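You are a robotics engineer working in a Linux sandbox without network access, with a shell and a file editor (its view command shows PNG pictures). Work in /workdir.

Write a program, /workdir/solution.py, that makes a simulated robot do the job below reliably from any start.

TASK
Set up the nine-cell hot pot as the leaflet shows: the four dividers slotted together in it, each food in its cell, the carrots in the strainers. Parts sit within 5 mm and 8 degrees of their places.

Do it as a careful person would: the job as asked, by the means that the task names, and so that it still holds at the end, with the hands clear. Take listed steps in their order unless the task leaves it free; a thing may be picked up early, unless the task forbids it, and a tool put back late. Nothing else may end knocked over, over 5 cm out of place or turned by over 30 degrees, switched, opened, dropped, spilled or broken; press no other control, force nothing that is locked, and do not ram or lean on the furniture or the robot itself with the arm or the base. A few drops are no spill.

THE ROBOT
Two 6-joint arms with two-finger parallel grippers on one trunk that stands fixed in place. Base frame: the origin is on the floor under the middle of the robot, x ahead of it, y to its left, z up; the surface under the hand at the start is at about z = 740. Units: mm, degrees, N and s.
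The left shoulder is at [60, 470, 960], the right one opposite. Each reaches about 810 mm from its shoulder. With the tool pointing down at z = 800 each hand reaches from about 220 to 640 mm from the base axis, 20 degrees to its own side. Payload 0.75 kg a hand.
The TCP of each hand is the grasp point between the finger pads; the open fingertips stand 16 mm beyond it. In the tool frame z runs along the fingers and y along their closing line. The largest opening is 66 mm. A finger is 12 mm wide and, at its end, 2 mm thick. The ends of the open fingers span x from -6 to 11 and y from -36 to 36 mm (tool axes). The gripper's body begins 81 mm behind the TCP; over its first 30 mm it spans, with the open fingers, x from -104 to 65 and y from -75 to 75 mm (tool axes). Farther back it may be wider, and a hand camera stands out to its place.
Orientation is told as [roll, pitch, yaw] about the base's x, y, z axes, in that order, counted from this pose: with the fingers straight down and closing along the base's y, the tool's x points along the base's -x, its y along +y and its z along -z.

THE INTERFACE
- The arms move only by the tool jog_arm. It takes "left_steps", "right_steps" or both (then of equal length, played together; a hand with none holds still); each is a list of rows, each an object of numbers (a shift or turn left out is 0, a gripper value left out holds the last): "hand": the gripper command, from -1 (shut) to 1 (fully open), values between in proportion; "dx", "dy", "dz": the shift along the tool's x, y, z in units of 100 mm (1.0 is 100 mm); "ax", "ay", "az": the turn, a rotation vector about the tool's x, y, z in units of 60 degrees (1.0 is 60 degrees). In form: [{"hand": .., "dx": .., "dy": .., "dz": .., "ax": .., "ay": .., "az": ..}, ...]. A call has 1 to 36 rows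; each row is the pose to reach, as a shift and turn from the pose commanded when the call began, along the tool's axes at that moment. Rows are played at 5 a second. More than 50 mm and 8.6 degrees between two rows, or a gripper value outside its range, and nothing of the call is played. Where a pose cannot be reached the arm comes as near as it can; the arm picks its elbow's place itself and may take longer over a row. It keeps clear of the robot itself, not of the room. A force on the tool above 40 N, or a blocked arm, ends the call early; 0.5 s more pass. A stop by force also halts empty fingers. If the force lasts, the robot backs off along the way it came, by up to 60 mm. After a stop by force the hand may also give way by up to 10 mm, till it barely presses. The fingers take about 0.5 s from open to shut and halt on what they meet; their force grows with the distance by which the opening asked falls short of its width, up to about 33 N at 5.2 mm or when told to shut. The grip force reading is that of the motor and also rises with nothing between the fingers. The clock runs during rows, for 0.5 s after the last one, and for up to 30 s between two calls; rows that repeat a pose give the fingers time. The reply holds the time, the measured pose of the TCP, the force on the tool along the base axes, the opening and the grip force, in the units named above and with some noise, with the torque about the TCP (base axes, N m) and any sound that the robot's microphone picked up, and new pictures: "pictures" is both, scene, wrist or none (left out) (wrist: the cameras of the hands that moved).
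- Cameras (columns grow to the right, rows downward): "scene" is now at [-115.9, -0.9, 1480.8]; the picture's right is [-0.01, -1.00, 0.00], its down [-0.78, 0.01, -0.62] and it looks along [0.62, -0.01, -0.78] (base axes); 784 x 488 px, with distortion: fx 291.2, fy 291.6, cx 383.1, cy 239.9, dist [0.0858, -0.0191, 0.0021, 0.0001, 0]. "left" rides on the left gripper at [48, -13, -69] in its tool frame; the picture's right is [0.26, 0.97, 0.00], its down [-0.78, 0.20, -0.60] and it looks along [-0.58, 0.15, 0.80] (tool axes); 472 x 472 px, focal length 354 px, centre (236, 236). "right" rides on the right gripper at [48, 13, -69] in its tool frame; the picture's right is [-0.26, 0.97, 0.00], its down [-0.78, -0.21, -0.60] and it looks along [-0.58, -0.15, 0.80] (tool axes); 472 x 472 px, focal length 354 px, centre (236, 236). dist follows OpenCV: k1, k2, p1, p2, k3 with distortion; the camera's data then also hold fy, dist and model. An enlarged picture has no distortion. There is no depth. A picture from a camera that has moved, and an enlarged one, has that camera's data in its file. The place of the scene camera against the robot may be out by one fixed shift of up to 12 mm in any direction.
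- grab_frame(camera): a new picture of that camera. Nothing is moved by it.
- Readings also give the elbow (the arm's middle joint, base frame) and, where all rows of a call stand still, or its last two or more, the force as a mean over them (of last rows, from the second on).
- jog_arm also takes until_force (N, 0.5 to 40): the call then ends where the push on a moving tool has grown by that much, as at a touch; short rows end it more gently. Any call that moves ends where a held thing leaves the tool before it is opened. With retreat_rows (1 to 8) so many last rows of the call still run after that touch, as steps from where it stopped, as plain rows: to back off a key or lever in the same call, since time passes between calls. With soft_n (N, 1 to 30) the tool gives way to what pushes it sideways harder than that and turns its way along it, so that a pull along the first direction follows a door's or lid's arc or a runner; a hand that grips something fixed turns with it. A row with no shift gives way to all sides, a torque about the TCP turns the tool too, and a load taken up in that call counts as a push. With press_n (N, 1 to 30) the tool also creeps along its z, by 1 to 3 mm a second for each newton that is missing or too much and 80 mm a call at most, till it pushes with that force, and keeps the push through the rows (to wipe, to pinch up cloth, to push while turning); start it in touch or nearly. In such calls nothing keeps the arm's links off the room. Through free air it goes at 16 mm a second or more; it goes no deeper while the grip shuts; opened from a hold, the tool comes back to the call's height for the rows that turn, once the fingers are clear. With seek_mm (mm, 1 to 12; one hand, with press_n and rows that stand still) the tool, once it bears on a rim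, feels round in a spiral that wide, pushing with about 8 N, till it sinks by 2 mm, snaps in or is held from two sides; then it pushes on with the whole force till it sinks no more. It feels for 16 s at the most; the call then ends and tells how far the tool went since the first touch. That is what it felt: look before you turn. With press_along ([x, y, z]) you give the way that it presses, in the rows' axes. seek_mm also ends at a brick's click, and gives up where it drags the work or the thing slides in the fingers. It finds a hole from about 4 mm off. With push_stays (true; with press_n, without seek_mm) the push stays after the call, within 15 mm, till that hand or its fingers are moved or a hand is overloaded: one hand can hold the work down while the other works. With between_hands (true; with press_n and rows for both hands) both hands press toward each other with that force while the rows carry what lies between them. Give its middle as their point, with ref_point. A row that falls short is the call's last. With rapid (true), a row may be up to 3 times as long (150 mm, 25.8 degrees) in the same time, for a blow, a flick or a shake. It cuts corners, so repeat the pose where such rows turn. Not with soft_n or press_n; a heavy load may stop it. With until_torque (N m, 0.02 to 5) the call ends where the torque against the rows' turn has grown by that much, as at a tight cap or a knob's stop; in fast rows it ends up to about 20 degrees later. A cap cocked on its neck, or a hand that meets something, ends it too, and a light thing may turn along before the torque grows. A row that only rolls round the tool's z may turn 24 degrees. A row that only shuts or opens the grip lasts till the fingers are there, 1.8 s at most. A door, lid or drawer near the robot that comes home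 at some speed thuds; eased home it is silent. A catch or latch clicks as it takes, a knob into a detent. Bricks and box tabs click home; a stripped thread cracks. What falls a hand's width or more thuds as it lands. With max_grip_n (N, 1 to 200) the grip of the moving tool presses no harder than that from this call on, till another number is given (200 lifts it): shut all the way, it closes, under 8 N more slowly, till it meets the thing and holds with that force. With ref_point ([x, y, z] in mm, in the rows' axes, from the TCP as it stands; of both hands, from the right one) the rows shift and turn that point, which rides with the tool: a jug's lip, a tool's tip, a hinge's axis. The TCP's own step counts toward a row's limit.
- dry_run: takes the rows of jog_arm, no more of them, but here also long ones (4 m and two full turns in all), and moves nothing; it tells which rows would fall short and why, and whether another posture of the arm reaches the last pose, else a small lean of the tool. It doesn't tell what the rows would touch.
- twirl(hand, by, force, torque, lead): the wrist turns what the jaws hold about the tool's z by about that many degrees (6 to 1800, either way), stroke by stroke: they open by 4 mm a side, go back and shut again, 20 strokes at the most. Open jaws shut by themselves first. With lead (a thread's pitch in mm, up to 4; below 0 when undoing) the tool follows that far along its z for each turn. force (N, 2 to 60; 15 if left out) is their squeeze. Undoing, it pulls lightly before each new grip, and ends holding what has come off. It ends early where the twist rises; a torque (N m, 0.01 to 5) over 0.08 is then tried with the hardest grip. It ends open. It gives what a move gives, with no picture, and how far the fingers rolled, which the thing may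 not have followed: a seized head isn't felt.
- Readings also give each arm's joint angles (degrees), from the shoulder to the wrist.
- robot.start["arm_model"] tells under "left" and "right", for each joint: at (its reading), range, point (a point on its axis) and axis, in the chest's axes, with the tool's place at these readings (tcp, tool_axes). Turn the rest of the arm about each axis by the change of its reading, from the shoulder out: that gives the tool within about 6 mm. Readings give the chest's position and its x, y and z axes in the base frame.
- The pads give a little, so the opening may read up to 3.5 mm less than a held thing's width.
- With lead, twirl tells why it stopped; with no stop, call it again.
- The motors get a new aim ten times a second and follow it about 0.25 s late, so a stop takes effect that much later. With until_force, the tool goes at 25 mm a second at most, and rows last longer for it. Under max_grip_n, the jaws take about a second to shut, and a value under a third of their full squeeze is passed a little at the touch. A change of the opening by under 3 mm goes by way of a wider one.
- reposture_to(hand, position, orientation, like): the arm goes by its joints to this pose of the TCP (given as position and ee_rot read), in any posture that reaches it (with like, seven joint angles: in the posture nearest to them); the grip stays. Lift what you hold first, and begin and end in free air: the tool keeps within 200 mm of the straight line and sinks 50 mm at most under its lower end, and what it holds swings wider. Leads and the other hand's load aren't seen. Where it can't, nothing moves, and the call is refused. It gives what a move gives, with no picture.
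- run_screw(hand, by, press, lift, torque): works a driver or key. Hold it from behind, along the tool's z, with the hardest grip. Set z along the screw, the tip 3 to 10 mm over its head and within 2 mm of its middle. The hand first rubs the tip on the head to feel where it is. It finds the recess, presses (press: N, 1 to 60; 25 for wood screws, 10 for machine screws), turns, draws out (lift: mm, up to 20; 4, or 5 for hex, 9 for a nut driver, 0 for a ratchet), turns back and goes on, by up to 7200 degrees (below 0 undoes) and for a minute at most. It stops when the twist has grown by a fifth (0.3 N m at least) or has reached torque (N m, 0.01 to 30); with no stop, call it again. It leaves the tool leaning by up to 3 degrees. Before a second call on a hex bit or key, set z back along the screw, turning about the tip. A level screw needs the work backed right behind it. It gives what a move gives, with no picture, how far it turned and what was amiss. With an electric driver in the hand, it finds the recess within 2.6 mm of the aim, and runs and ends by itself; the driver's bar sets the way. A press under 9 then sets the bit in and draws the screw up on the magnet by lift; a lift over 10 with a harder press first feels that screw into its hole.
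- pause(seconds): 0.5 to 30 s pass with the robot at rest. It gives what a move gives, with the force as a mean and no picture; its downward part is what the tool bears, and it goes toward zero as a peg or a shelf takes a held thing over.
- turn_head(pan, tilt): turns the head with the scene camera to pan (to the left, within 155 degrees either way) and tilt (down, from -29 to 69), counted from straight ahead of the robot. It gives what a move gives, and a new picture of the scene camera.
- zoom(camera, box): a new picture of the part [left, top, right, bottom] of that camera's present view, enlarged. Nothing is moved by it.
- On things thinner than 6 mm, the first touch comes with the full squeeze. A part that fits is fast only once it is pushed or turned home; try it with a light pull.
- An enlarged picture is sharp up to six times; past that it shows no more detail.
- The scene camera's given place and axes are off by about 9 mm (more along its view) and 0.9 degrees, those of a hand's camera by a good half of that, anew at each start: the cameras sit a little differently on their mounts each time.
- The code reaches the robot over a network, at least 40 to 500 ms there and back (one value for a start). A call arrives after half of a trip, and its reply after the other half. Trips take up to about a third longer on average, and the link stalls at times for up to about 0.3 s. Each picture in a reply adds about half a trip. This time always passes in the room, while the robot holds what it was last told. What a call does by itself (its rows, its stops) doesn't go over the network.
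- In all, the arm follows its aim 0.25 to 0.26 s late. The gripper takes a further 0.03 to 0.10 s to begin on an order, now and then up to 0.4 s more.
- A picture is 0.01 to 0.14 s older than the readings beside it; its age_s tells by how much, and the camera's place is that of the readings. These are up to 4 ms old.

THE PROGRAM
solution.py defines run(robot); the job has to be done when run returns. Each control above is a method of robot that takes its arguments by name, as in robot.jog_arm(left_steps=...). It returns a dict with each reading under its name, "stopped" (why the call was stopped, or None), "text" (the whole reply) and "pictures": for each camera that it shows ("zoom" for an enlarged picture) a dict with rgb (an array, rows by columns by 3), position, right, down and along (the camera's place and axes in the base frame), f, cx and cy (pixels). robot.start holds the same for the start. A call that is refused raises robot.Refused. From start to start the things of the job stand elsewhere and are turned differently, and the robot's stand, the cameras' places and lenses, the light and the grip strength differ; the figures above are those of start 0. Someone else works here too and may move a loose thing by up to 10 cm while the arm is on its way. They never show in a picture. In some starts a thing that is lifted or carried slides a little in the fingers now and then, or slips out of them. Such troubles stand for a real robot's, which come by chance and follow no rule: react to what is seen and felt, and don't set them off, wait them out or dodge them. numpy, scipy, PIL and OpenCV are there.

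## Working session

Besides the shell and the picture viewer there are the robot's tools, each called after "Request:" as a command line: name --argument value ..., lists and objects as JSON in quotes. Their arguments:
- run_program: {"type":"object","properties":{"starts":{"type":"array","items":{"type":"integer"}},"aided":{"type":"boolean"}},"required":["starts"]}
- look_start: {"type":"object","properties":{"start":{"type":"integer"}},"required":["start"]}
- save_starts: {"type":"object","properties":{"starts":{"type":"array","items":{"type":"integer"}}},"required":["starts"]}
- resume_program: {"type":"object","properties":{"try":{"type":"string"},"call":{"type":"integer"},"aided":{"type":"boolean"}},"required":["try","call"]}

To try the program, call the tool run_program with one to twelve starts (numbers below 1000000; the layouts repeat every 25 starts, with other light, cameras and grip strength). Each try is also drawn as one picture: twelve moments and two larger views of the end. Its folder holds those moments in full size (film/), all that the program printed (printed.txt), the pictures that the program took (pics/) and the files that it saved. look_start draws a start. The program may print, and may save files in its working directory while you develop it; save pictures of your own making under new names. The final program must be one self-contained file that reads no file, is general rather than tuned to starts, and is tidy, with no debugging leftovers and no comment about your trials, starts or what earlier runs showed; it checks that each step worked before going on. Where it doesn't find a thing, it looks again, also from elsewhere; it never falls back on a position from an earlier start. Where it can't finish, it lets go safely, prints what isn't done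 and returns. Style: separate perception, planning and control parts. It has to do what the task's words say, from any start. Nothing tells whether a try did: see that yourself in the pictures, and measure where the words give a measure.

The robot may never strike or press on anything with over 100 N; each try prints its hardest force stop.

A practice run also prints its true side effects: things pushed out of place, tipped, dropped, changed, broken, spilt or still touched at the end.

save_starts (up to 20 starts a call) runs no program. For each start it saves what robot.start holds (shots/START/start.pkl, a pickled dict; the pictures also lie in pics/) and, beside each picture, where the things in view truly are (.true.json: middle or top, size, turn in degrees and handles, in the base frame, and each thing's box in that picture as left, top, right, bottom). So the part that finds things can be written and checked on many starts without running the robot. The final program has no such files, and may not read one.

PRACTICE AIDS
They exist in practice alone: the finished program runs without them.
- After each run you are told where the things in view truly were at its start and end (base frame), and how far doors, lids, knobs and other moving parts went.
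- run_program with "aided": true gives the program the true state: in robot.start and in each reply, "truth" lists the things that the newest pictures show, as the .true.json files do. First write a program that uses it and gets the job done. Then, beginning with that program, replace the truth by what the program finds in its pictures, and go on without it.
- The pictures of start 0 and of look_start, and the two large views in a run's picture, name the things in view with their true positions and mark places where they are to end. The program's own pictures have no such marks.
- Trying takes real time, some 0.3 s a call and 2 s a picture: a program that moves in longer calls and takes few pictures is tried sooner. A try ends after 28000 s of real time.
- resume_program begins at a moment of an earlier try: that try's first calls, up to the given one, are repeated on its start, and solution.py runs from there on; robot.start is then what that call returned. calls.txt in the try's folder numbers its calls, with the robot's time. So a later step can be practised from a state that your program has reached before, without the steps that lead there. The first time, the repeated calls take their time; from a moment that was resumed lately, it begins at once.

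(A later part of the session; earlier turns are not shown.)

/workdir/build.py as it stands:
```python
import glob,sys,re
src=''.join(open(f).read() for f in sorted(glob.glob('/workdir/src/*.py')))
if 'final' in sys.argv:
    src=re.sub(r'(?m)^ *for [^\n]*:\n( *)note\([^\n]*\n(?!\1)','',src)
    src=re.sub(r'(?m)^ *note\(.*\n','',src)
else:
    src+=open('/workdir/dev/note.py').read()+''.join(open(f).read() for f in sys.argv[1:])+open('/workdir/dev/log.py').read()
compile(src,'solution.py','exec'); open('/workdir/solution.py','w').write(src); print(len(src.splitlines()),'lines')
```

```bash
cd /workdir && cat src/p_job.py; cat dev/note.py dev/log.py dev/x_drop.py dev/x_data.py; python build.py
```

```text
# ======================================================================================
# The job
# ======================================================================================

MOVES_PER_SEAT, MAX_FETCHES, MAX_SEARCHES, MAX_TROUBLES = 8, 6, 4, 25
MISFIT_TO_MEND = 0.75


class Job:
    def __init__(self, robot):
        self.link = Link(robot)
        self.arms = [Arm(self.link, "left"), Arm(self.link, "right")]
        self.world = World([seat.kind for seat in SEATS])
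        self.sight = Sight(self.link, self.arms, self.world)
        self.hands = Hands(self.link, self.arms, self.world, self.sight)
        self.tries = collections.Counter()
        self.home = self.workplace = None
        self.prepared = self.calibrated = self.pot_is_away = False

    def may_try(self, what, limit):
        self.tries[what] += 1
        return self.tries[what] <= limit

    def prepare(self):
        for arm in self.arms:
            arm.anchor()
        for arm in self.arms:
            self.hands.find_camera(arm)
        self.sight.aim_head()
        self.prepared = True

    def survey(self):
        self.hands.withdraw()
        missing = self.sight.survey(SEATS)
        note("missing", [thing.kind for thing in missing + self.world.lost()])
        note("world", self.world)
        for vessel in missing:
            if vessel is self.world.pot or vessel.pose is None:
                self.sight.aim_head()
                raise Trouble(f"the {vessel.kind} is not to be seen")

    def calibrate(self):
        """Each hand looks at what stands on its side and at the pot, to learn where it truly is."""
        world, hands = self.world, self.hands
        for arm, vessel, yaws in zip(self.arms, (world.rack, world.tray), ((40, -20, -70), (-30, 40))):
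            views = hands.look_around(arm, vessel, yaws, 910)
            if not self.sight.calibrate(arm, hands.look_around(arm, world.pot, (0,), 900) + views):
                raise Trouble(f"the pot or the {vessel.kind} is not where it was")
            if vessel is world.rack:
                self.sight.sort_dividers(views)
        self.calibrated = True

    def slide(self, wanted):
        goal, holds = plan_slide(self.world, self.arms, wanted)
        if goal is not None and not self.pot_is_at(goal):
            self.hands.slide_pot(goal, holds)
            self.survey()
            if not self.pot_is_at(goal):
                raise Trouble("the pot has not come along")

    def pot_is_at(self, place):
        return place is not None and np.abs(self.world.pot.corners(place) - self.world.pot.corners()).max() < 20

    def fetch_pot(self):
        """Draws the pot near, so that the hands reach into all of its cells from above."""
        pot = self.world.pot
        self.home = pot.pose if self.home is None else self.home
        self.pot_is_away = True
        self.slide(WORKPLACE)
        for arm in self.arms[::-1]:
            for view in self.hands.look_around(arm, pot, (-45, 0, 45), 890):
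                self.sight.register(arm, view)
        self.workplace = pot.pose

    def return_pot(self):
        """Slides the pot back; what could not be done by now is given up."""
        self.tries.update(dict.fromkeys(self.due_seats(), MOVES_PER_SEAT))
        self.slide(self.home)
        self.pot_is_away = False

    def due_seats(self):
        allowed = MISFIT_TO_MEND if self.pot_is_away else 1
        return [seat for seat in SEATS if self.tries[seat] < MOVES_PER_SEAT and seat.is_due(self.world, allowed)]

    def free_hand(self, arm):
        """Deals with a part that is still held after a trouble: on to its seat, else aside to be taken anew."""
        onward = self.may_try("held", 2)
        goal = plan_put(self.world, arm, [seat for seat in SEATS if onward and seat.is_due(self.world, 1)])
        if goal is None:
            raise Trouble(f"there is no place for the {arm.held.kind}")
        if onward:
            self.hands.put(arm, goal)
        else:
            self.hands.set_aside(arm, goal)
            self.survey()

    def serve(self, seat):
        """Makes one move toward a part sitting well in the seat; tells whether there was one."""
        nudging = seat.kind in FOOD_SIZES and seat.occupant(self.world)
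        move = (plan_nudge if nudging else plan_move)(self.world, self.arms, seat)
        if move is None:
            note("no move", seat.name)
            return False
        self.tries[seat] += 1
        self.tries["held"] = 0
        note("nudge" if nudging else "move", seat.name, move.arm.side, move.cost, move.thing.pose, move.grasp.tool, move.goal)
        if nudging:
            self.hands.nudge(move.arm, move.thing, move.grasp, move.goal)
        else:
            self.hands.pick(move.arm, move.thing, move.grasp)
            self.hands.put(move.arm, move.goal)
        note("misfit", seat.name, seat.misfit(self.world))
        return True

    def step(self):
        """Does the next thing for the pot's contents; tells whether there was one."""
        holder = next((arm for arm in self.arms if arm.held), None)
        due = self.due_seats()
        if not self.calibrated:
            self.calibrate()
        elif holder:
            self.free_hand(holder)
        elif self.world.lost() and self.may_try("search", MAX_SEARCHES):
            self.hands.search(SEATS)
        elif due and not self.pot_is_at(self.workplace) and self.may_try("fetch", MAX_FETCHES):
            self.fetch_pot()
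        elif not any(self.serve(seat) for seat in due):
            if not due or self.pot_is_at(WORKPLACE) or not self.may_try("fetch", MAX_FETCHES):
                return False
            self.fetch_pot()
        return True

    def work(self):
        """Goes on from whatever state things are in, until a fresh look shows nothing more to do."""
        if not self.prepared:
            self.prepare()
        self.survey()
        while True:
            if self.step():
                while self.step():
                    pass
                self.survey()
            elif self.pot_is_away:
                self.return_pot()
            else:
                return self.hands.withdraw()

    def give_up(self):
        """Sets down what is still held, and takes the hands out of the way."""
        for arm in self.arms:
            with contextlib.suppress(Trouble):
                if arm.held:
                    goal = plan_put(self.world, arm)
                    self.hands.set_aside(arm, arm.held.pose if goal is None else goal)
        with contextlib.suppress(Trouble):
            self.hands.withdraw()

    def undone(self):
        if self.world.pot.pose is None:
            return ["everything, as the pot was not found"]
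        return [seat.name for seat in SEATS if seat.misfit(self.world) > 1] + ["putting the pot back"] * self.pot_is_away


def run(robot):
    job = Job(robot)
    for _ in range(MAX_TROUBLES):
        try:
            job.work()
            break
        except (Trouble, ValueError, cv2.error) as trouble:
            print(f"Looking again, as {trouble}.")
            note("TROUBLE", trouble)
    else:
        job.give_up()
    undone = job.undone()
    print("Not done: " + "; ".join(undone) + "." if undone else "The hot pot is set up.")


import time
DEV=dict(t0=time.time(),n=0,notes=[],echo=False)
def _fmt(a):
    f=lambda v:'['+' '.join('%.1f'%x for x in v)+']'
    if isinstance(a,Fit): return 'Fit(q%.2f s%.0f n%.1f)'%(a.quality,a.support,np.linalg.norm(a.state))
    if isinstance(a,World): return ''.join('\n      %s %s'%(t.kind,_fmt(t.pose))+(' inpot '+_fmt(inverse(a.pot.pose)@t.pose) if a.pot.covers(t.position,120) else '') for t in a.standing())
    if isinstance(a,np.ndarray):
        if a.shape==(4,4): return f(np.r_[a[:3,3],Rotation.from_matrix(a[:3,:3]@(TOOL_DOWN if a[2,2]<0 else np.eye(3))).as_euler('xyz',degrees=True)])
        if a.shape==(6,): return f(np.r_[a[:3],a[3:]/DEG])
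        return f(a.ravel())
    if isinstance(a,(float,np.floating)): return '%.2f'%a
    return str(a)
def note(*a):
    s='%d %.0f/%.0f '%(DEV['n'],time.process_time(),time.time()-DEV['t0'])+' '.join(map(_fmt,a)); DEV['notes'].append(s)
    if DEV['echo']: print(s)


import pickle, time, traceback
np.set_printoptions(precision=2, suppress=True, linewidth=170)
class Log:
    def __init__(s,robot):
        s._r=robot; s.start=robot.start; s.Refused=robot.Refused; s.log=[('start',{},s.strip(robot.start))]
    def strip(s,r):
        r=dict(r); r['pictures']={k:{a:(b if a!='rgb' else cv2.imencode('.png',b)[1]) for a,b in v.items()} for k,v in r.get('pictures',{}).items()}; return r
    def __getattr__(s,n):
        def f(**kw):
            r=getattr(s._r,n)(**kw); s.log.append((n,kw,s.strip(r))); DEV['n']=len(s.log)-1
            if r.get('truth'): DEV['truth']=r['truth']
            return r
        return f
    def save(s): pickle.dump(s.log,open('log.pkl','wb'))
_run=run
def run(robot):
    robot=Log(robot)
    try: _run(robot)
    except Exception: print(traceback.format_exc())
    finally: robot.save(); open('notes.txt','w').write('\n'.join(DEV['notes']))


class Dropper:
    """lets chosen carries slip: DEV['drop']=rows after the grip"""
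    def __init__(s,r): s._r=r; s.start=r.start; s.Refused=r.Refused; s.left=None
    def __getattr__(s,n): return getattr(s._r,n)
    def jog_arm(s,**kw):
        keys=[k for k in kw if k.endswith('_steps')]
        if 'max_grip_n' in kw and len(keys)==1 and DEV.get('drop') is not None:
            s.left,s.key=DEV.pop('drop'),keys[0]; r=s._r.jog_arm(**kw); s.w=r[s.key[:-5]+'gripper_width']; return r
        if s.left is not None and s.key in kw:
            rows=kw[s.key]
            if rows[0].get('hand',-1)>-1: s.left=None
            elif s.left<len(rows):
                k=s.left; s.left=None; rows=(rows+rows[-1:]*4); h=min(1,2*(s.w+5)/66-1)
                kw[s.key]=(rows[:k]+[dict(r,hand=h) for r in rows[k:k+3]]+[dict(rows[k+2],hand=h)]*2)[:36]
                r=dict(s._r.jog_arm(**kw)); r['stopped']='dev slip %d'%k; return r
            else: s.left-=len(rows)
        return s._r.jog_arm(**kw)

def run(robot):
    rng=np.random.default_rng(int(robot.start['pictures']['scene']['rgb'].sum()))
    job=Job(Dropper(robot)); w=job.world
    def retry(f):
        for _ in range(4):
            try: return f()
            except Trouble as t: note("TROUBLE",t); job.survey()
    job.prepare(); job.survey(); retry(job.calibrate); retry(job.fetch_pot)
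    def drop(seat,rows):
        DEV['drop']=int(rows)
        try: job.serve(seat)
        except Trouble as t: note("DROP",seat.kind.split()[-1],rows,t)
        job.survey(); job.sight.wide_view(); note("AFTER",[p.kind for p in w.lost()])
        for p in w.lost():
            for c in ((330,150),(530,150),(330,330),(530,330),(330,-30)) if p.kind in DIVIDERS else ((330,-200),(500,-250),(650,-230),(330,-30)):
                job.sight.scene_view(np.array([(c[0]+a,c[1]+b,760) for a in(-140,140) for b in(-140,140)]))
            w.parts.remove(p)
        note("ENDDROP")
    k=rng.integers(0,3)
    for seat in SEATS[:k]: retry(lambda: job.serve(seat))
    drop(SEATS[k],rng.integers(7,28))
    drop(SEATS[4+rng.integers(2)],rng.integers(12,28))
    for j in rng.permutation(9)[:3]: drop(SEATS[6+j],rng.integers(14,28))
    drop(SEATS[k+1],rng.integers(7,28))
2262 lines
```

Request:
run_program --starts '[47,48,49,50,51,52,53,54,55,56,57,58]' --aided true

```text
start 47: the program ran to its end; ended at 854 s after 348 calls; force stops 0; side effects: none; picture: runs/029_start47/film.png
truly, at the start (base frame, mm): square pot middle [546.0, 25.0, 772.0], turned -90.0 degrees; slotted divider middle [492.0, 341.0, 777.0], turned 11.0 degrees; slotted divider middle [505.0, 273.0, 777.0], turned 11.0 degrees; slotted divider middle [499.0, 307.0, 777.0], turned 11.0 degrees; slotted divider middle [512.0, 238.0, 777.0], turned 11.0 degrees; strainer middle [621.0, -200.0, 790.0], turned -80.0 degrees; strainer middle [668.0, -336.0, 790.0], turned -112.0 degrees; corn round middle [388.0, -187.0, 756.0], turned -100.0 degrees; corn round middle [455.0, -332.0, 756.0], turned -90.0 degrees; tofu cube middle [459.0, -190.0, 761.0], turned -94.0 degrees; tofu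 cube middle [528.0, -263.0, 761.0], turned -86.0 degrees; shiitake mushroom middle [386.0, -258.0, 756.0], turned -98.0 degrees; shiitake mushroom middle [526.0, -334.0, 756.0], turned -84.0 degrees; carrot round middle [384.0, -329.0, 756.0], turned -96.0 degrees; carrot round middle [530.0, -192.0, 756.0], turned -88.0 degrees; soup base block middle [457.0, -261.0, 757.0], turned -92.0 degrees
truly, at the end (base frame, mm): square pot middle [541.0, 24.0, 772.0], turned -90.0 degrees; slotted divider middle [579.0, 25.0, 771.0], turned -90.0 degrees; slotted divider middle [503.0, 25.0, 771.0], turned -90.0 degrees; slotted divider middle [540.0, -12.0, 771.0], turned 0.0 degrees; slotted divider middle [541.0, 62.0, 771.0], turned 0.0 degrees; strainer middle [541.0, -55.0, 794.0], turned -90.0 degrees; strainer middle [541.0, 103.0, 794.0], turned 90.0 degrees; corn round middle [466.0, -51.0, 756.0], turned -99.0 degrees; corn round middle [618.0, 101.0, 756.0], turned -87.0 degrees; tofu cube middle [466.0, 25.0, 761.0], turned -90.0 degrees; tofu cube middle [617.0, 27.0, 761.0], turned -90.0 degrees; shiitake mushroom middle [467.0, 102.0, 756.0], turned -90.0 degrees; shiitake mushroom middle [619.0, -52.0, 756.0], turned -90.0 degrees; carrot round middle [542.0, -49.0, 760.0], turned -95.0 degrees; carrot round middle [540.0, 100.0, 760.0], turned -86.0 degrees; soup base block middle [540.0, 25.0, 757.0], turned -90.0 degrees
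Looking again, as the strainer cannot be set down as it is held.
The hot pot is set up.

start 48: the program ran to its end; ended at 812 s after 334 calls; force stops 0; side effects: none; picture: runs/029_start48/film.png
truly, at the start (base frame, mm): square pot middle [571.0, 27.0, 772.0], turned -84.0 degrees; slotted divider middle [521.0, 359.0, 777.0], turned -8.0 degrees; slotted divider middle [511.0, 290.0, 777.0], turned -8.0 degrees; slotted divider middle [516.0, 325.0, 777.0], turned -8.0 degrees; slotted divider middle [507.0, 255.0, 777.0], turned -8.0 degrees; strainer middle [674.0, -195.0, 790.0], turned -95.0 degrees; strainer middle [703.0, -288.0, 790.0], turned -106.0 degrees; corn round middle [428.0, -203.0, 756.0], turned -93.0 degrees; corn round middle [512.0, -338.0, 756.0], turned -83.0 degrees; tofu cube middle [498.0, -196.0, 761.0], turned -87.0 degrees; tofu cube middle [576.0, -260.0, 761.0], turned -79.0 degrees; shiitake mushroom middle [434.0, -274.0, 756.0], turned -91.0 degrees; shiitake mushroom middle [583.0, -331.0, 756.0], turned -77.0 degrees; carrot round middle [441.0, -344.0, 756.0], turned -89.0 degrees; carrot round middle [569.0, -189.0, 756.0], turned -81.0 degrees; soup base block middle [505.0, -267.0, 757.0], turned -85.0 degrees
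truly, at the end (base frame, mm): square pot middle [567.0, 28.0, 772.0], turned -84.0 degrees; slotted divider middle [605.0, 32.0, 771.0], turned -84.0 degrees; slotted divider middle [529.0, 25.0, 771.0], turned -84.0 degrees; slotted divider middle [570.0, -8.0, 771.0], turned 6.0 degrees; slotted divider middle [564.0, 65.0, 771.0], turned 6.0 degrees; strainer middle [560.0, 106.0, 794.0], turned 95.0 degrees; strainer middle [576.0, -50.0, 794.0], turned -84.0 degrees; corn round middle [636.0, 111.0, 756.0], turned -92.0 degrees; corn round middle [499.0, -55.0, 756.0], turned -82.0 degrees; tofu cube middle [643.0, 34.0, 761.0], turned -84.0 degrees; tofu cube middle [491.0, 20.0, 761.0], turned -84.0 degrees; shiitake mushroom middle [485.0, 96.0, 756.0], turned -84.0 degrees; shiitake mushroom middle [650.0, -43.0, 756.0], turned -85.0 degrees; carrot round middle [575.0, -48.0, 760.0], turned -88.0 degrees; carrot round middle [559.0, 103.0, 760.0], turned -81.0 degrees; soup base block middle [567.0, 29.0, 757.0], turned -84.0 degrees
The hot pot is set up.

start 49: the program ran to its end; ended at 901 s after 342 calls; force stops 0; side effects: none; picture: runs/029_start49/film.png
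truly, at the start (base frame, mm): square pot middle [571.0, 26.0, 772.0], turned -88.0 degrees; slotted divider middle [592.0, 329.0, 777.0], turned -6.0 degrees; slotted divider middle [585.0, 260.0, 777.0], turned -6.0 degrees; slotted divider middle [588.0, 294.0, 777.0], turned -6.0 degrees; slotted divider middle [581.0, 225.0, 777.0], turned -6.0 degrees; strainer middle [648.0, -181.0, 790.0], turned -68.0 degrees; strainer middle [673.0, -301.0, 790.0], turned -122.0 degrees; corn round middle [396.0, -192.0, 756.0], turned -94.0 degrees; corn round middle [478.0, -328.0, 756.0], turned -84.0 degrees; tofu cube middle [467.0, -187.0, 761.0], turned -88.0 degrees; tofu cube middle [543.0, -252.0, 761.0], turned -80.0 degrees; shiitake mushroom middle [402.0, -263.0, 756.0], turned -92.0 degrees; shiitake mushroom middle [549.0, -323.0, 756.0], turned -78.0 degrees; carrot round middle [407.0, -334.0, 756.0], turned -90.0 degrees; carrot round middle [538.0, -181.0, 756.0], turned -82.0 degrees; soup base block middle [472.0, -258.0, 757.0], turned -86.0 degrees
truly, at the end (base frame, mm): square pot middle [567.0, 25.0, 772.0], turned -89.0 degrees; slotted divider middle [604.0, 27.0, 771.0], turned -89.0 degrees; slotted divider middle [529.0, 24.0, 771.0], turned -89.0 degrees; slotted divider middle [567.0, -12.0, 771.0], turned 2.0 degrees; slotted divider middle [566.0, 63.0, 771.0], turned 1.0 degrees; strainer middle [564.0, 102.0, 794.0], turned 92.0 degrees; strainer middle [570.0, -52.0, 794.0], turned -89.0 degrees; corn round middle [642.0, 104.0, 756.0], turned -97.0 degrees; corn round middle [493.0, -53.0, 756.0], turned -87.0 degrees; tofu cube middle [642.0, 26.0, 761.0], turned -89.0 degrees; tofu cube middle [491.0, 24.0, 761.0], turned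 -88.0 degrees; shiitake mushroom middle [490.0, 100.0, 756.0], turned -88.0 degrees; shiitake mushroom middle [645.0, -49.0, 756.0], turned -89.0 degrees; carrot round middle [569.0, -50.0, 760.0], turned -92.0 degrees; carrot round middle [565.0, 100.0, 760.0], turned -84.0 degrees; soup base block middle [567.0, 24.0, 757.0], turned -89.0 degrees
Looking again, as the upper divider does not stand where it was left.
Looking again, as the upper divider does not stand where it was left.
The hot pot is set up.

start 50: the program ran to its end; ended at 762 s after 330 calls; force stops 0; side effects: none; picture: runs/029_start50/film.png
truly, at the start (base frame, mm): square pot middle [532.0, 32.0, 772.0], turned -91.0 degrees; slotted divider middle [577.0, 346.0, 777.0], turned -13.0 degrees; slotted divider middle [560.0, 278.0, 777.0], turned -13.0 degrees; slotted divider middle [569.0, 312.0, 777.0], turned -13.0 degrees; slotted divider middle [552.0, 244.0, 777.0], turned -13.0 degrees; strainer middle [691.0, -205.0, 790.0], turned -84.0 degrees; strainer middle [687.0, -310.0, 790.0], turned -66.0 degrees; corn round middle [429.0, -176.0, 756.0], turned -101.0 degrees; corn round middle [492.0, -321.0, 756.0], turned -91.0 degrees; tofu cube middle [499.0, -180.0, 761.0], turned -95.0 degrees; tofu cube middle [567.0, -254.0, 761.0], turned -87.0 degrees; shiitake mushroom middle [425.0, -247.0, 756.0], turned -99.0 degrees; shiitake mushroom middle [563.0, -325.0, 756.0], turned -85.0 degrees; carrot round middle [421.0, -318.0, 756.0], turned -97.0 degrees; carrot round middle [570.0, -183.0, 756.0], turned -89.0 degrees; soup base block middle [496.0, -250.0, 757.0], turned -93.0 degrees
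truly, at the end (base frame, mm): square pot middle [528.0, 32.0, 772.0], turned -91.0 degrees; slotted divider middle [565.0, 33.0, 771.0], turned -91.0 degrees; slotted divider middle [489.0, 34.0, 771.0], turned -91.0 degrees; slotted divider middle [525.0, -5.0, 771.0], turned 0.0 degrees; slotted divider middle [527.0, 71.0, 771.0], turned -1.0 degrees; strainer middle [526.0, -46.0, 794.0], turned -91.0 degrees; strainer middle [529.0, 110.0, 794.0], turned 90.0 degrees; corn round middle [605.0, 107.0, 756.0], turned -100.0 degrees; corn round middle [451.0, -42.0, 756.0], turned -89.0 degrees; tofu cube middle [451.0, 33.0, 761.0], turned -91.0 degrees; tofu cube middle [602.0, 32.0, 761.0], turned -90.0 degrees; shiitake mushroom middle [454.0, 110.0, 756.0], turned -91.0 degrees; shiitake mushroom middle [602.0, -44.0, 756.0], turned -91.0 degrees; carrot round middle [528.0, -47.0, 760.0], turned -95.0 degrees; carrot round middle [529.0, 110.0, 760.0], turned -87.0 degrees; soup base block middle [528.0, 33.0, 757.0], turned -91.0 degrees
The hot pot is set up.

start 51: the program ran to its end; ended at 856 s after 341 calls; force stops 0; side effects: none; picture: runs/029_start51/film.png
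truly, at the start (base frame, mm): square pot middle [573.0, 27.0, 772.0], turned -85.0 degrees; slotted divider middle [518.0, 352.0, 777.0], turned 28.0 degrees; slotted divider middle [551.0, 290.0, 777.0], turned 28.0 degrees; slotted divider middle [535.0, 321.0, 777.0], turned 28.0 degrees; slotted divider middle [568.0, 260.0, 777.0], turned 28.0 degrees; strainer middle [671.0, -199.0, 790.0], turned -94.0 degrees; strainer middle [674.0, -336.0, 790.0], turned -63.0 degrees; corn round middle [421.0, -187.0, 756.0], turned -101.0 degrees; corn round middle [486.0, -332.0, 756.0], turned -91.0 degrees; tofu cube middle [492.0, -190.0, 761.0], turned -95.0 degrees; tofu cube middle [560.0, -264.0, 761.0], turned -87.0 degrees; shiitake mushroom middle [418.0, -258.0, 756.0], turned -99.0 degrees; shiitake mushroom middle [557.0, -335.0, 756.0], turned -85.0 degrees; carrot round middle [415.0, -329.0, 756.0], turned -97.0 degrees; carrot round middle [563.0, -194.0, 756.0], turned -89.0 degrees; soup base block middle [489.0, -261.0, 757.0], turned -93.0 degrees
truly, at the end (base frame, mm): square pot middle [568.0, 26.0, 772.0], turned -85.0 degrees; slotted divider middle [605.0, 29.0, 771.0], turned -85.0 degrees; slotted divider middle [530.0, 23.0, 771.0], turned -85.0 degrees; slotted divider middle [570.0, -11.0, 771.0], turned 5.0 degrees; slotted divider middle [565.0, 63.0, 771.0], turned 5.0 degrees; strainer middle [576.0, -51.0, 794.0], turned -85.0 degrees; strainer middle [562.0, 104.0, 794.0], turned 95.0 degrees; corn round middle [639.0, 109.0, 756.0], turned -93.0 degrees; corn round middle [499.0, -55.0, 756.0], turned -83.0 degrees; tofu cube middle [491.0, 20.0, 761.0], turned -85.0 degrees; tofu cube middle [644.0, 32.0, 761.0], turned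 -85.0 degrees; shiitake mushroom middle [487.0, 95.0, 756.0], turned -85.0 degrees; shiitake mushroom middle [651.0, -43.0, 756.0], turned -85.0 degrees; carrot round middle [574.0, -50.0, 760.0], turned -90.0 degrees; carrot round middle [562.0, 102.0, 760.0], turned -81.0 degrees; soup base block middle [568.0, 25.0, 757.0], turned -85.0 degrees
The hot pot is set up.

start 52: the program ran to its end; ended at 874 s after 373 calls; force stops 0; side effects: none; picture: runs/029_start52/film.png
truly, at the start (base frame, mm): square pot middle [534.0, 20.0, 772.0], turned -90.0 degrees; slotted divider middle [518.0, 348.0, 777.0], turned -26.0 degrees; slotted divider middle [487.0, 285.0, 777.0], turned -26.0 degrees; slotted divider middle [503.0, 317.0, 777.0], turned -26.0 degrees; slotted divider middle [472.0, 254.0, 777.0], turned -26.0 degrees; strainer middle [701.0, -202.0, 790.0], turned -103.0 degrees; strainer middle [703.0, -319.0, 790.0], turned -96.0 degrees; corn round middle [460.0, -179.0, 756.0], turned -98.0 degrees; corn round middle [530.0, -321.0, 756.0], turned -88.0 degrees; tofu cube middle [531.0, -179.0, 761.0], turned -92.0 degrees; tofu cube middle [601.0, -251.0, 761.0], turned -84.0 degrees; shiitake mushroom middle [459.0, -250.0, 756.0], turned -96.0 degrees; shiitake mushroom middle [601.0, -322.0, 756.0], turned -82.0 degrees; carrot round middle [459.0, -321.0, 756.0], turned -94.0 degrees; carrot round middle [602.0, -180.0, 756.0], turned -86.0 degrees; soup base block middle [530.0, -250.0, 757.0], turned -90.0 degrees
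truly, at the end (base frame, mm): square pot middle [529.0, 20.0, 772.0], turned -90.0 degrees; slotted divider middle [491.0, 20.0, 771.0], turned -90.0 degrees; slotted divider middle [567.0, 19.0, 771.0], turned -90.0 degrees; slotted divider middle [528.0, -18.0, 771.0], turned -1.0 degrees; slotted divider middle [530.0, 56.0, 771.0], turned -1.0 degrees; strainer middle [529.0, -58.0, 794.0], turned -90.0 degrees; strainer middle [529.0, 98.0, 794.0], turned 90.0 degrees; corn round middle [605.0, 95.0, 756.0], turned -99.0 degrees; corn round middle [454.0, -56.0, 756.0], turned -83.0 degrees; tofu cube middle [454.0, 22.0, 761.0], turned -90.0 degrees; tofu cube middle [605.0, 20.0, 761.0], turned -90.0 degrees; shiitake mushroom middle [454.0, 96.0, 756.0], turned -90.0 degrees; shiitake mushroom middle [606.0, -56.0, 756.0], turned -90.0 degrees; carrot round middle [528.0, -55.0, 760.0], turned -93.0 degrees; carrot round middle [532.0, 98.0, 760.0], turned -86.0 degrees; soup base block middle [529.0, 19.0, 757.0], turned -90.0 degrees
Looking again, as the move was stopped: stopped in row 9 (left hand): the held thing left the tool; the commanded pose is now the measured one.
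Looking again, as the fingers do not get around the strainer.
The hot pot is set up.

start 53: the program ran to its end; ended at 862 s after 363 calls; force stops 0; side effects: none; picture: runs/029_start53/film.png
truly, at the start (base frame, mm): square pot middle [529.0, 23.0, 772.0], turned -85.0 degrees; slotted divider middle [560.0, 338.0, 777.0], turned -1.0 degrees; slotted divider middle [559.0, 268.0, 777.0], turned -1.0 degrees; slotted divider middle [559.0, 303.0, 777.0], turned -1.0 degrees; slotted divider middle [558.0, 233.0, 777.0], turned -1.0 degrees; strainer middle [731.0, -190.0, 790.0], turned -104.0 degrees; strainer middle [658.0, -331.0, 790.0], turned -99.0 degrees; corn round middle [413.0, -204.0, 756.0], turned -95.0 degrees; corn round middle [492.0, -342.0, 756.0], turned -85.0 degrees; tofu cube middle [484.0, -200.0, 761.0], turned -89.0 degrees; tofu cube middle [559.0, -267.0, 761.0], turned -81.0 degrees; shiitake mushroom middle [417.0, -275.0, 756.0], turned -93.0 degrees; shiitake mushroom middle [563.0, -338.0, 756.0], turned -79.0 degrees; carrot round middle [422.0, -346.0, 756.0], turned -91.0 degrees; carrot round middle [555.0, -196.0, 756.0], turned -83.0 degrees; soup base block middle [488.0, -271.0, 757.0], turned -87.0 degrees
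truly, at the end (base frame, mm): square pot middle [524.0, 22.0, 772.0], turned -84.0 degrees; slotted divider middle [561.0, 25.0, 771.0], turned -84.0 degrees; slotted divider middle [487.0, 19.0, 771.0], turned -84.0 degrees; slotted divider middle [528.0, -15.0, 771.0], turned 5.0 degrees; slotted divider middle [520.0, 60.0, 771.0], turned 4.0 degrees; strainer middle [533.0, -54.0, 794.0], turned -84.0 degrees; strainer middle [517.0, 99.0, 794.0], turned 95.0 degrees; corn round middle [594.0, 104.0, 756.0], turned -93.0 degrees; corn round middle [456.0, -61.0, 756.0], turned -80.0 degrees; tofu cube middle [449.0, 16.0, 761.0], turned -84.0 degrees; tofu cube middle [599.0, 30.0, 761.0], turned -84.0 degrees; shiitake mushroom middle [442.0, 91.0, 756.0], turned -84.0 degrees; shiitake mushroom middle [607.0, -45.0, 756.0], turned -85.0 degrees; carrot round middle [532.0, -54.0, 760.0], turned -89.0 degrees; carrot round middle [517.0, 97.0, 760.0], turned -82.0 degrees; soup base block middle [524.0, 21.0, 757.0], turned -85.0 degrees
Looking again, as the mushroom is not where it was.
Looking again, as the move was stopped: stopped in row 12 (right hand): the held thing left the tool; the commanded pose is now the measured one.
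The hot pot is set up.

start 54: the program ran to its end; ended at 749 s after 344 calls; force stops 0; side effects: none; picture: runs/029_start54/film.png
truly, at the start (base frame, mm): square pot middle [539.0, 28.0, 772.0], turned -90.0 degrees; slotted divider middle [591.0, 344.0, 777.0], turned -6.0 degrees; slotted divider middle [584.0, 274.0, 777.0], turned -6.0 degrees; slotted divider middle [588.0, 309.0, 777.0], turned -6.0 degrees; slotted divider middle [581.0, 239.0, 777.0], turned -6.0 degrees; strainer middle [699.0, -195.0, 790.0], turned -87.0 degrees; strainer middle [693.0, -320.0, 790.0], turned -87.0 degrees; corn round middle [422.0, -188.0, 756.0], turned -100.0 degrees; corn round middle [487.0, -332.0, 756.0], turned -90.0 degrees; tofu cube middle [493.0, -191.0, 761.0], turned -94.0 degrees; tofu cube middle [561.0, -264.0, 761.0], turned -86.0 degrees; shiitake mushroom middle [419.0, -259.0, 756.0], turned -98.0 degrees; shiitake mushroom middle [558.0, -335.0, 756.0], turned -84.0 degrees; carrot round middle [416.0, -329.0, 756.0], turned -96.0 degrees; carrot round middle [564.0, -193.0, 756.0], turned -88.0 degrees; soup base block middle [490.0, -261.0, 757.0], turned -92.0 degrees
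truly, at the end (base frame, mm): square pot middle [534.0, 28.0, 772.0], turned -90.0 degrees; slotted divider middle [573.0, 28.0, 771.0], turned -90.0 degrees; slotted divider middle [495.0, 27.0, 771.0], turned -90.0 degrees; slotted divider middle [534.0, -11.0, 771.0], turned 1.0 degrees; slotted divider middle [534.0, 65.0, 771.0], turned -1.0 degrees; strainer middle [535.0, -50.0, 794.0], turned -90.0 degrees; strainer middle [535.0, 105.0, 794.0], turned 90.0 degrees; corn round middle [611.0, 103.0, 756.0], turned -98.0 degrees; corn round middle [458.0, -47.0, 756.0], turned -88.0 degrees; tofu cube middle [458.0, 30.0, 761.0], turned -90.0 degrees; tofu cube middle [609.0, 28.0, 761.0], turned -90.0 degrees; shiitake mushroom middle [458.0, 103.0, 756.0], turned -90.0 degrees; shiitake mushroom middle [610.0, -47.0, 756.0], turned -90.0 degrees; carrot round middle [534.0, -48.0, 760.0], turned -95.0 degrees; carrot round middle [535.0, 106.0, 760.0], turned -84.0 degrees; soup base block middle [533.0, 25.0, 757.0], turned -90.0 degrees
The hot pot is set up.

start 55: the program ran to its end; ended at 882 s after 333 calls; force stops 0; side effects: none; picture: runs/029_start55/film.png
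truly, at the start (base frame, mm): square pot middle [514.0, 22.0, 772.0], turned -93.0 degrees; slotted divider middle [550.0, 346.0, 777.0], turned -13.0 degrees; slotted divider middle [534.0, 277.0, 777.0], turned -13.0 degrees; slotted divider middle [542.0, 312.0, 777.0], turned -13.0 degrees; slotted divider middle [527.0, 243.0, 777.0], turned -13.0 degrees; strainer middle [713.0, -197.0, 790.0], turned -84.0 degrees; strainer middle [727.0, -312.0, 790.0], turned -61.0 degrees; corn round middle [431.0, -185.0, 756.0], turned -97.0 degrees; corn round middle [505.0, -326.0, 756.0], turned -87.0 degrees; tofu cube middle [502.0, -184.0, 761.0], turned -91.0 degrees; tofu cube middle [574.0, -253.0, 761.0], turned -83.0 degrees; shiitake mushroom middle [432.0, -256.0, 756.0], turned -95.0 degrees; shiitake mushroom middle [576.0, -324.0, 756.0], turned -81.0 degrees; carrot round middle [434.0, -327.0, 756.0], turned -93.0 degrees; carrot round middle [573.0, -182.0, 756.0], turned -85.0 degrees; soup base block middle [503.0, -255.0, 757.0], turned -89.0 degrees
truly, at the end (base frame, mm): square pot middle [510.0, 21.0, 772.0], turned -93.0 degrees; slotted divider middle [547.0, 18.0, 771.0], turned -93.0 degrees; slotted divider middle [473.0, 24.0, 771.0], turned -93.0 degrees; slotted divider middle [508.0, -17.0, 771.0], turned -4.0 degrees; slotted divider middle [512.0, 59.0, 771.0], turned -5.0 degrees; strainer middle [507.0, -56.0, 794.0], turned -92.0 degrees; strainer middle [515.0, 99.0, 794.0], turned 87.0 degrees; corn round middle [590.0, 94.0, 756.0], turned -101.0 degrees; corn round middle [429.0, -51.0, 756.0], turned -91.0 degrees; tofu cube middle [586.0, 18.0, 761.0], turned -93.0 degrees; tofu cube middle [433.0, 25.0, 761.0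], turned -93.0 degrees; shiitake mushroom middle [438.0, 100.0, 756.0], turned -93.0 degrees; shiitake mushroom middle [582.0, -59.0, 756.0], turned -93.0 degrees; carrot round middle [505.0, -55.0, 760.0], turned -97.0 degrees; carrot round middle [514.0, 96.0, 760.0], turned -89.0 degrees; soup base block middle [510.0, 20.0, 757.0], turned -93.0 degrees
The hot pot is set up.

start 56: the program ran to its end; ended at 877 s after 346 calls; force stops 0; side effects: none; picture: runs/029_start56/film.png
truly, at the start (base frame, mm): square pot middle [540.0, 21.0, 772.0], turned -89.0 degrees; slotted divider middle [409.0, 335.0, 777.0], turned 25.0 degrees; slotted divider middle [439.0, 271.0, 777.0], turned 25.0 degrees; slotted divider middle [424.0, 303.0, 777.0], turned 25.0 degrees; slotted divider middle [454.0, 240.0, 777.0], turned 25.0 degrees; strainer middle [712.0, -203.0, 790.0], turned -64.0 degrees; strainer middle [734.0, -302.0, 790.0], turned -89.0 degrees; corn round middle [452.0, -202.0, 756.0], turned -99.0 degrees; corn round middle [520.0, -345.0, 756.0], turned -89.0 degrees; tofu cube middle [523.0, -203.0, 761.0], turned -93.0 degrees; tofu cube middle [593.0, -276.0, 761.0], turned -85.0 degrees; shiitake mushroom middle [451.0, -273.0, 756.0], turned -97.0 degrees; shiitake mushroom middle [591.0, -347.0, 756.0], turned -83.0 degrees; carrot round middle [449.0, -344.0, 756.0], turned -95.0 degrees; carrot round middle [594.0, -205.0, 756.0], turned -87.0 degrees; soup base block middle [522.0, -274.0, 757.0], turned -91.0 degrees
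truly, at the end (base frame, mm): square pot middle [535.0, 20.0, 772.0], turned -89.0 degrees; slotted divider middle [573.0, 20.0, 771.0], turned -89.0 degrees; slotted divider middle [496.0, 19.0, 771.0], turned -89.0 degrees; slotted divider middle [535.0, -17.0, 771.0], turned 1.0 degrees; slotted divider middle [535.0, 57.0, 771.0], turned 1.0 degrees; strainer middle [540.0, -58.0, 794.0], turned -89.0 degrees; strainer middle [533.0, 98.0, 794.0], turned 88.0 degrees; corn round middle [612.0, 97.0, 756.0], turned -97.0 degrees; corn round middle [461.0, -56.0, 756.0], turned -87.0 degrees; tofu cube middle [610.0, 20.0, 761.0], turned -89.0 degrees; tofu cube middle [460.0, 19.0, 761.0], turned -89.0 degrees; shiitake mushroom middle [459.0, 96.0, 756.0], turned -89.0 degrees; shiitake mushroom middle [613.0, -56.0, 756.0], turned -89.0 degrees; carrot round middle [537.0, -55.0, 760.0], turned -94.0 degrees; carrot round middle [536.0, 95.0, 760.0], turned -84.0 degrees; soup base block middle [534.0, 20.0, 757.0], turned -89.0 degrees
The hot pot is set up.

start 57: the program ran to its end; ended at 714 s after 329 calls; force stops 0; side effects: none; picture: runs/029_start57/film.png
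truly, at the start (base frame, mm): square pot middle [539.0, 27.0, 772.0], turned -89.0 degrees; slotted divider middle [541.0, 326.0, 777.0], turned -14.0 degrees; slotted divider middle [524.0, 258.0, 777.0], turned -14.0 degrees; slotted divider middle [533.0, 292.0, 777.0], turned -14.0 degrees; slotted divider middle [515.0, 224.0, 777.0], turned -14.0 degrees; strainer middle [692.0, -209.0, 790.0], turned -72.0 degrees; strainer middle [669.0, -343.0, 790.0], turned -93.0 degrees; corn round middle [421.0, -187.0, 756.0], turned -100.0 degrees; corn round middle [487.0, -332.0, 756.0], turned -90.0 degrees; tofu cube middle [492.0, -190.0, 761.0], turned -94.0 degrees; tofu cube middle [560.0, -264.0, 761.0], turned -86.0 degrees; shiitake mushroom middle [418.0, -258.0, 756.0], turned -98.0 degrees; shiitake mushroom middle [557.0, -335.0, 756.0], turned -84.0 degrees; carrot round middle [416.0, -329.0, 756.0], turned -96.0 degrees; carrot round middle [563.0, -193.0, 756.0], turned -88.0 degrees; soup base block middle [489.0, -261.0, 757.0], turned -92.0 degrees
truly, at the end (base frame, mm): square pot middle [534.0, 26.0, 772.0], turned -90.0 degrees; slotted divider middle [571.0, 27.0, 771.0], turned -90.0 degrees; slotted divider middle [495.0, 26.0, 771.0], turned -90.0 degrees; slotted divider middle [533.0, -11.0, 771.0], turned 1.0 degrees; slotted divider middle [533.0, 65.0, 771.0], turned 0.0 degrees; strainer middle [536.0, -52.0, 794.0], turned -90.0 degrees; strainer middle [534.0, 104.0, 794.0], turned 90.0 degrees; corn round middle [609.0, 102.0, 756.0], turned -98.0 degrees; corn round middle [458.0, -50.0, 756.0], turned -88.0 degrees; tofu cube middle [610.0, 27.0, 761.0], turned -90.0 degrees; tofu cube middle [458.0, 24.0, 761.0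], turned -89.0 degrees; shiitake mushroom middle [457.0, 102.0, 756.0], turned -90.0 degrees; shiitake mushroom middle [610.0, -48.0, 756.0], turned -90.0 degrees; carrot round middle [534.0, -49.0, 760.0], turned -95.0 degrees; carrot round middle [534.0, 102.0, 760.0], turned -86.0 degrees; soup base block middle [534.0, 26.0, 757.0], turned -90.0 degrees
The hot pot is set up.

start 58: the program ran to its end; ended at 1010 s after 388 calls; force stops 0; side effects: none; picture: runs/029_start58/film.png
truly, at the start (base frame, mm): square pot middle [535.0, 33.0, 772.0], turned -88.0 degrees; slotted divider middle [537.0, 349.0, 777.0], turned 5.0 degrees; slotted divider middle [543.0, 279.0, 777.0], turned 5.0 degrees; slotted divider middle [540.0, 314.0, 777.0], turned 5.0 degrees; slotted divider middle [546.0, 245.0, 777.0], turned 5.0 degrees; strainer middle [714.0, -199.0, 790.0], turned -64.0 degrees; strainer middle [742.0, -295.0, 790.0], turned -104.0 degrees; corn round middle [454.0, -192.0, 756.0], turned -101.0 degrees; corn round middle [519.0, -337.0, 756.0], turned -91.0 degrees; tofu cube middle [525.0, -195.0, 761.0], turned -95.0 degrees; tofu cube middle [593.0, -269.0, 761.0], turned -87.0 degrees; shiitake mushroom middle [451.0, -263.0, 756.0], turned -99.0 degrees; shiitake mushroom middle [590.0, -340.0, 756.0], turned -85.0 degrees; carrot round middle [448.0, -334.0, 756.0], turned -97.0 degrees; carrot round middle [596.0, -199.0, 756.0], turned -89.0 degrees; soup base block middle [522.0, -266.0, 757.0], turned -93.0 degrees
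truly, at the end (base frame, mm): square pot middle [531.0, 33.0, 772.0], turned -88.0 degrees; slotted divider middle [569.0, 35.0, 771.0], turned -88.0 degrees; slotted divider middle [493.0, 32.0, 771.0], turned -88.0 degrees; slotted divider middle [532.0, -4.0, 771.0], turned 2.0 degrees; slotted divider middle [530.0, 70.0, 771.0], turned 2.0 degrees; strainer middle [528.0, 111.0, 794.0], turned 92.0 degrees; strainer middle [535.0, -46.0, 794.0], turned -87.0 degrees; corn round middle [605.0, 112.0, 756.0], turned -96.0 degrees; corn round middle [459.0, -47.0, 756.0], turned -85.0 degrees; tofu cube middle [456.0, 29.0, 761.0], turned -88.0 degrees; tofu cube middle [608.0, 39.0, 761.0], turned -86.0 degrees; shiitake mushroom middle [453.0, 106.0, 756.0], turned -87.0 degrees; shiitake mushroom middle [611.0, -39.0, 756.0], turned -88.0 degrees; carrot round middle [534.0, -43.0, 760.0], turned -92.0 degrees; carrot round middle [527.0, 108.0, 760.0], turned -79.0 degrees; soup base block middle [531.0, 33.0, 757.0], turned -88.0 degrees
Looking again, as the pot is not where it was.
Looking again, as the move was stopped: stopped in row 9 (right hand): the held thing left the tool; the commanded pose is now the measured one.
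Looking again, as the move was stopped: stopped in row 16 (right hand): the held thing left the tool; the commanded pose is now the measured one.
The hot pot is set up.
```

```bash
cd /workdir && ls runs/029_start47 && cat runs/029_start47/printed.txt && tail -3 runs/029_start47/calls.txt && cat dev/ev.py dev/dl.py dev/first.py dev/replay.py dev/rp.py dev/tplan.py
```

```text
calls.txt
film
film.png
log.pkl
notes.txt
pics
printed.txt
solution.py
Looking again, as the strainer cannot be set down as it is held.
The hot pot is set up.
346 852.8 s zoom
347 853.5 s zoom
348 854.0 s zoom
"""ev.py RUN a b: calls a..b with text and truth changes"""
import pickle,sys,numpy as np
run=sys.argv[1]; a,b=map(int,sys.argv[2:4])
L=pickle.load(open(f'../runs/{run}/log.pkl','rb')); N={}
for l in open(f'../runs/{run}/notes.txt'):
    if l[0]!=' ': N.setdefault(int(l.split()[0]),[]).append(' '.join(l.split()[2:]))
seen=[]
for i,(n,kw,r) in enumerate(L[:b+1]):
    if i>=a:
        print(i,n,{k:(len(v) if 'steps' in k else v) for k,v in kw.items()},'t',r.get('t'),[(r.get(s+'_gripper_width'),r.get(s+'_grasp_force'),r.get(s+'_wrist_force')) for s in('left','right') if s+'_steps' in kw],r['stopped'] or '',[l for l in r['text'].split('\n') if 'sound' in l or 'heard' in l or 'thud' in l] or '')
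        for l in N.get(i,[])[:int(sys.argv[4]) if len(sys.argv)>4 else 4]: print('      #',l[:170])
    for t in r.get('truth') or []:
        if not any(t['name']==u['name'] and np.linalg.norm(np.subtract(t['centre'],u['centre']))<2.5 and abs(t['tilt']-u['tilt'])<3 for u in seen):
            seen.append(t)
            if i>=a: print('      TRUE',t['name'],t['centre'],t['yaw'],t['tilt'])
import pickle,sys,glob,os,numpy as np,cv2
np.set_printoptions(precision=2,suppress=True,linewidth=190)
def load(run):
    L=pickle.load(open(glob.glob(f'/workdir/runs/{run}/log.pkl')[0],'rb')); out=[]; rd={}
    for i,(n,kw,r) in enumerate(L):
        rd={**rd,**{k:v for k,v in r.items() if k!='pictures'}}
        for k,p in r['pictures'].items():
            p=dict(p); p['rgb']=cv2.imdecode(p['rgb'],1); p['cam']=kw['camera'] if k=='zoom' else k; p['zoom']=k=='zoom'; p['rd']=rd; p['call']=i; out.append(p)
    return out
def mont(ims,path='/workdir/pics/a.png',cols=3,sc=1,labels=None):
    ims=[cv2.resize(i,None,fx=sc,fy=sc,interpolation=cv2.INTER_AREA if sc<1 else cv2.INTER_CUBIC) for i in ims]
    w=max(i.shape[1] for i in ims); h=max(i.shape[0] for i in ims); W=np.zeros((h*((len(ims)+cols-1)//cols),w*cols,3),np.uint8)
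    for k,i in enumerate(ims):
        i=np.ascontiguousarray(i)
        if labels is not None: cv2.putText(i,str(labels[k]),(3,13),0,.45,(255,255,0),1)
        W[h*(k//cols):h*(k//cols)+i.shape[0],w*(k%cols):w*(k%cols)+i.shape[1]]=i
    cv2.imwrite(path,W[...,::-1])
"""first.py: caches the state after the first survey and the calibration views of each run"""
from replay import *
import lib, multiprocessing as mp
def state(run):
    f=f'/tmp/first_{run}.pkl'
    R=Replay(run); job=lib.Job(R); DEV['echo']=False
    if os.path.exists(f):
        poses,mounts=pickle.load(open(f,'rb'))
        for t,p in zip([job.world.pot,job.world.tray,job.world.rack]+job.world.parts,poses): t.pose=p
        for a,m in zip(job.arms,mounts): a.mount=m
    else:
        job.prepare(); job.survey()
        pickle.dump(([t.pose for t in [job.world.pot,job.world.tray,job.world.rack]+job.world.parts],[a.mount for a in job.arms]),open(f,'wb'))
    views={'left':[],'right':[]}
    for i in range(len(R.L)):
        r=R.get(i); job.link.readings.update(r)
        if R.L[i][0]=='grab_frame' and i>12:
            c=R.L[i][1]['camera']; arm=job.arms[c=='right']
            job.sight.picture=lambda a:lib.View(r['pictures'][c]); views[c].append(job.sight.hand_view(arm))
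            if len(views['right'])==3: break
    return job,views
def one(run):
    job,views=state(run); out=run
    for arm in job.arms:
        out+=' | '
        for v in views[arm.side]:
            arm.calibration=lib.Calibration(arm.chain); t=time.process_time(); job.sight.register(arm,v); w=DEV['notes'][-1].split(); out+=' '+w[4][5:]+'/'+w[6][1:-1]
    return out+' %.1fs'%(time.process_time()-t)
RUNS='014_start0 015_start1 015_start2 014_start3 014_start4 014_start5 023_start6 015_start7 015_start8 023_start9 015_start10 015_start11 015_start12 023_start13 015_start14 015_start15 023_start17 024_start18 024_start19 024_start20 024_start21 024_start22 024_start23'.split()
if __name__=='__main__':
    with mp.Pool(2) as p:
        for o in p.imap(one,RUNS): print(o,flush=True)
"""replay.py RUN [first last]: replays a try's log; draws the fits made at these calls."""
from hv import *
class End(Exception): pass
class Replay:
    Refused=KeyError
    def __init__(s,run):
        s.L=pickle.load(open(f'/workdir/runs/{run}/log.pkl','rb')); s.i=0; s.start=s.get(0); s.last=s.start
    def get(s,i):
        r=dict(s.L[i][2]); r['pictures']={k:dict(p,rgb=cv2.imdecode(p['rgb'],1)) for k,p in r['pictures'].items()}; DEV['n']=i; return r
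    def __getattr__(s,n):
        def f(**kw):
            if s.i+1>=len(s.L): raise End
            if n=='jog_arm' and s.L[s.i+1][0]!=n: print('   (extra jog)'); return s.last
            acc={}
            while True:
                s.i+=1
                if s.i>=len(s.L) or s.i>DEV.get('last',1e9): raise End
                r=s.get(s.i); acc.update(r)
                if s.L[s.i][0]=='jog_arm': s.last=r
                if s.L[s.i][0]==n: return acc
                print('   (skipped',s.i,s.L[s.i][0],')')
        return f
if __name__=='__main__':
    run=sys.argv[1]; want=list(map(int,sys.argv[2:])); ims=[]; lab=[]; _fs=fit_shape; import lib
    def fs(views,shape,guess,spread,boxes=(),effort=1):
        f=_fs(views,shape,guess,spread,boxes,effort)
        if DEV['n'] in want and len(views)==1:
            for v in views: ims.append(draw(v,shape,f.pose,boxes=boxes,S=1.5,gamma=.7)); lab.append('%d %s'%(DEV['n'],lib._fmt(f)))
        return f
    lib.fit_shape=fs; DEV['last']=max(want or [1e9]); DEV['echo']=not want
    try: lib.run(Replay(run))
    except (End,Trouble) as e: print('end',e)
    if ims: mont(ims,cols=min(len(ims),2),labels=lab)
"""rp.py RUN last: echo the notes of a replay up to a call"""
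from replay import *
import lib
DEV['last']=int(sys.argv[2])
try: lib.run(Replay(sys.argv[1]))
except (End,Trouble) as e: print('end',e)
from hv import *
LAY=pickle.load(open('lay.pkl','rb'))
class R: start=pickle.load(open('../shots/0/start.pkl','rb'))
def mkworld(s):
    J=Job(R); W=J.world; sc=tscene(LAY[s]); 
    for k,p in sc:
        if k=='pot': W.pot.pose=p
        else: next(t for t in W.parts if t.kind==k and t.pose is None).pose=p@flat_pose(0,0,0,np.pi/2*(k in FOOD_SIZES))
    d=[p for k,p in sc if k in DIVIDERS]; W.rack.pose=flat_pose(*np.mean(d,0)[:2,3],740,yaw_of(d[0]))
    f=np.array([p[:3,3] for k,p in sc if k in FOOD_SIZES]); c=f.mean(0); z=(f-c)@[1,1j,0]; W.tray.pose=flat_pose(*c[:2],740,np.angle(-np.sum(z**4))/4)
    return J
if __name__=='__main__':
  for s in map(int,sys.argv[1:]):
    J=mkworld(s); W=J.world; home=W.pot.pose
    g,h=plan_slide(W,J.arms,WORKPLACE); note('START',s,'slide',home,g,*[x.tool for x in h]); W.move(W.pot,g)
    for seat in SEATS:
        for _ in range(3):
            if seat.occupant(W): break
            m=plan_move(W,J.arms,seat)
            if m is None: note('NONE',seat.name); break
            note(seat.name,m.arm.side,m.cost,'from',m.thing.pose@m.grasp.tool,'to',m.goal@m.grasp.tool,'drop',release_height(m.goal@m.grasp.tool,m.grasp.width,W.standing([m.thing]))); m.thing.pose=m.goal
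    g,h=plan_slide(W,J.arms,home); note('back',g)
```

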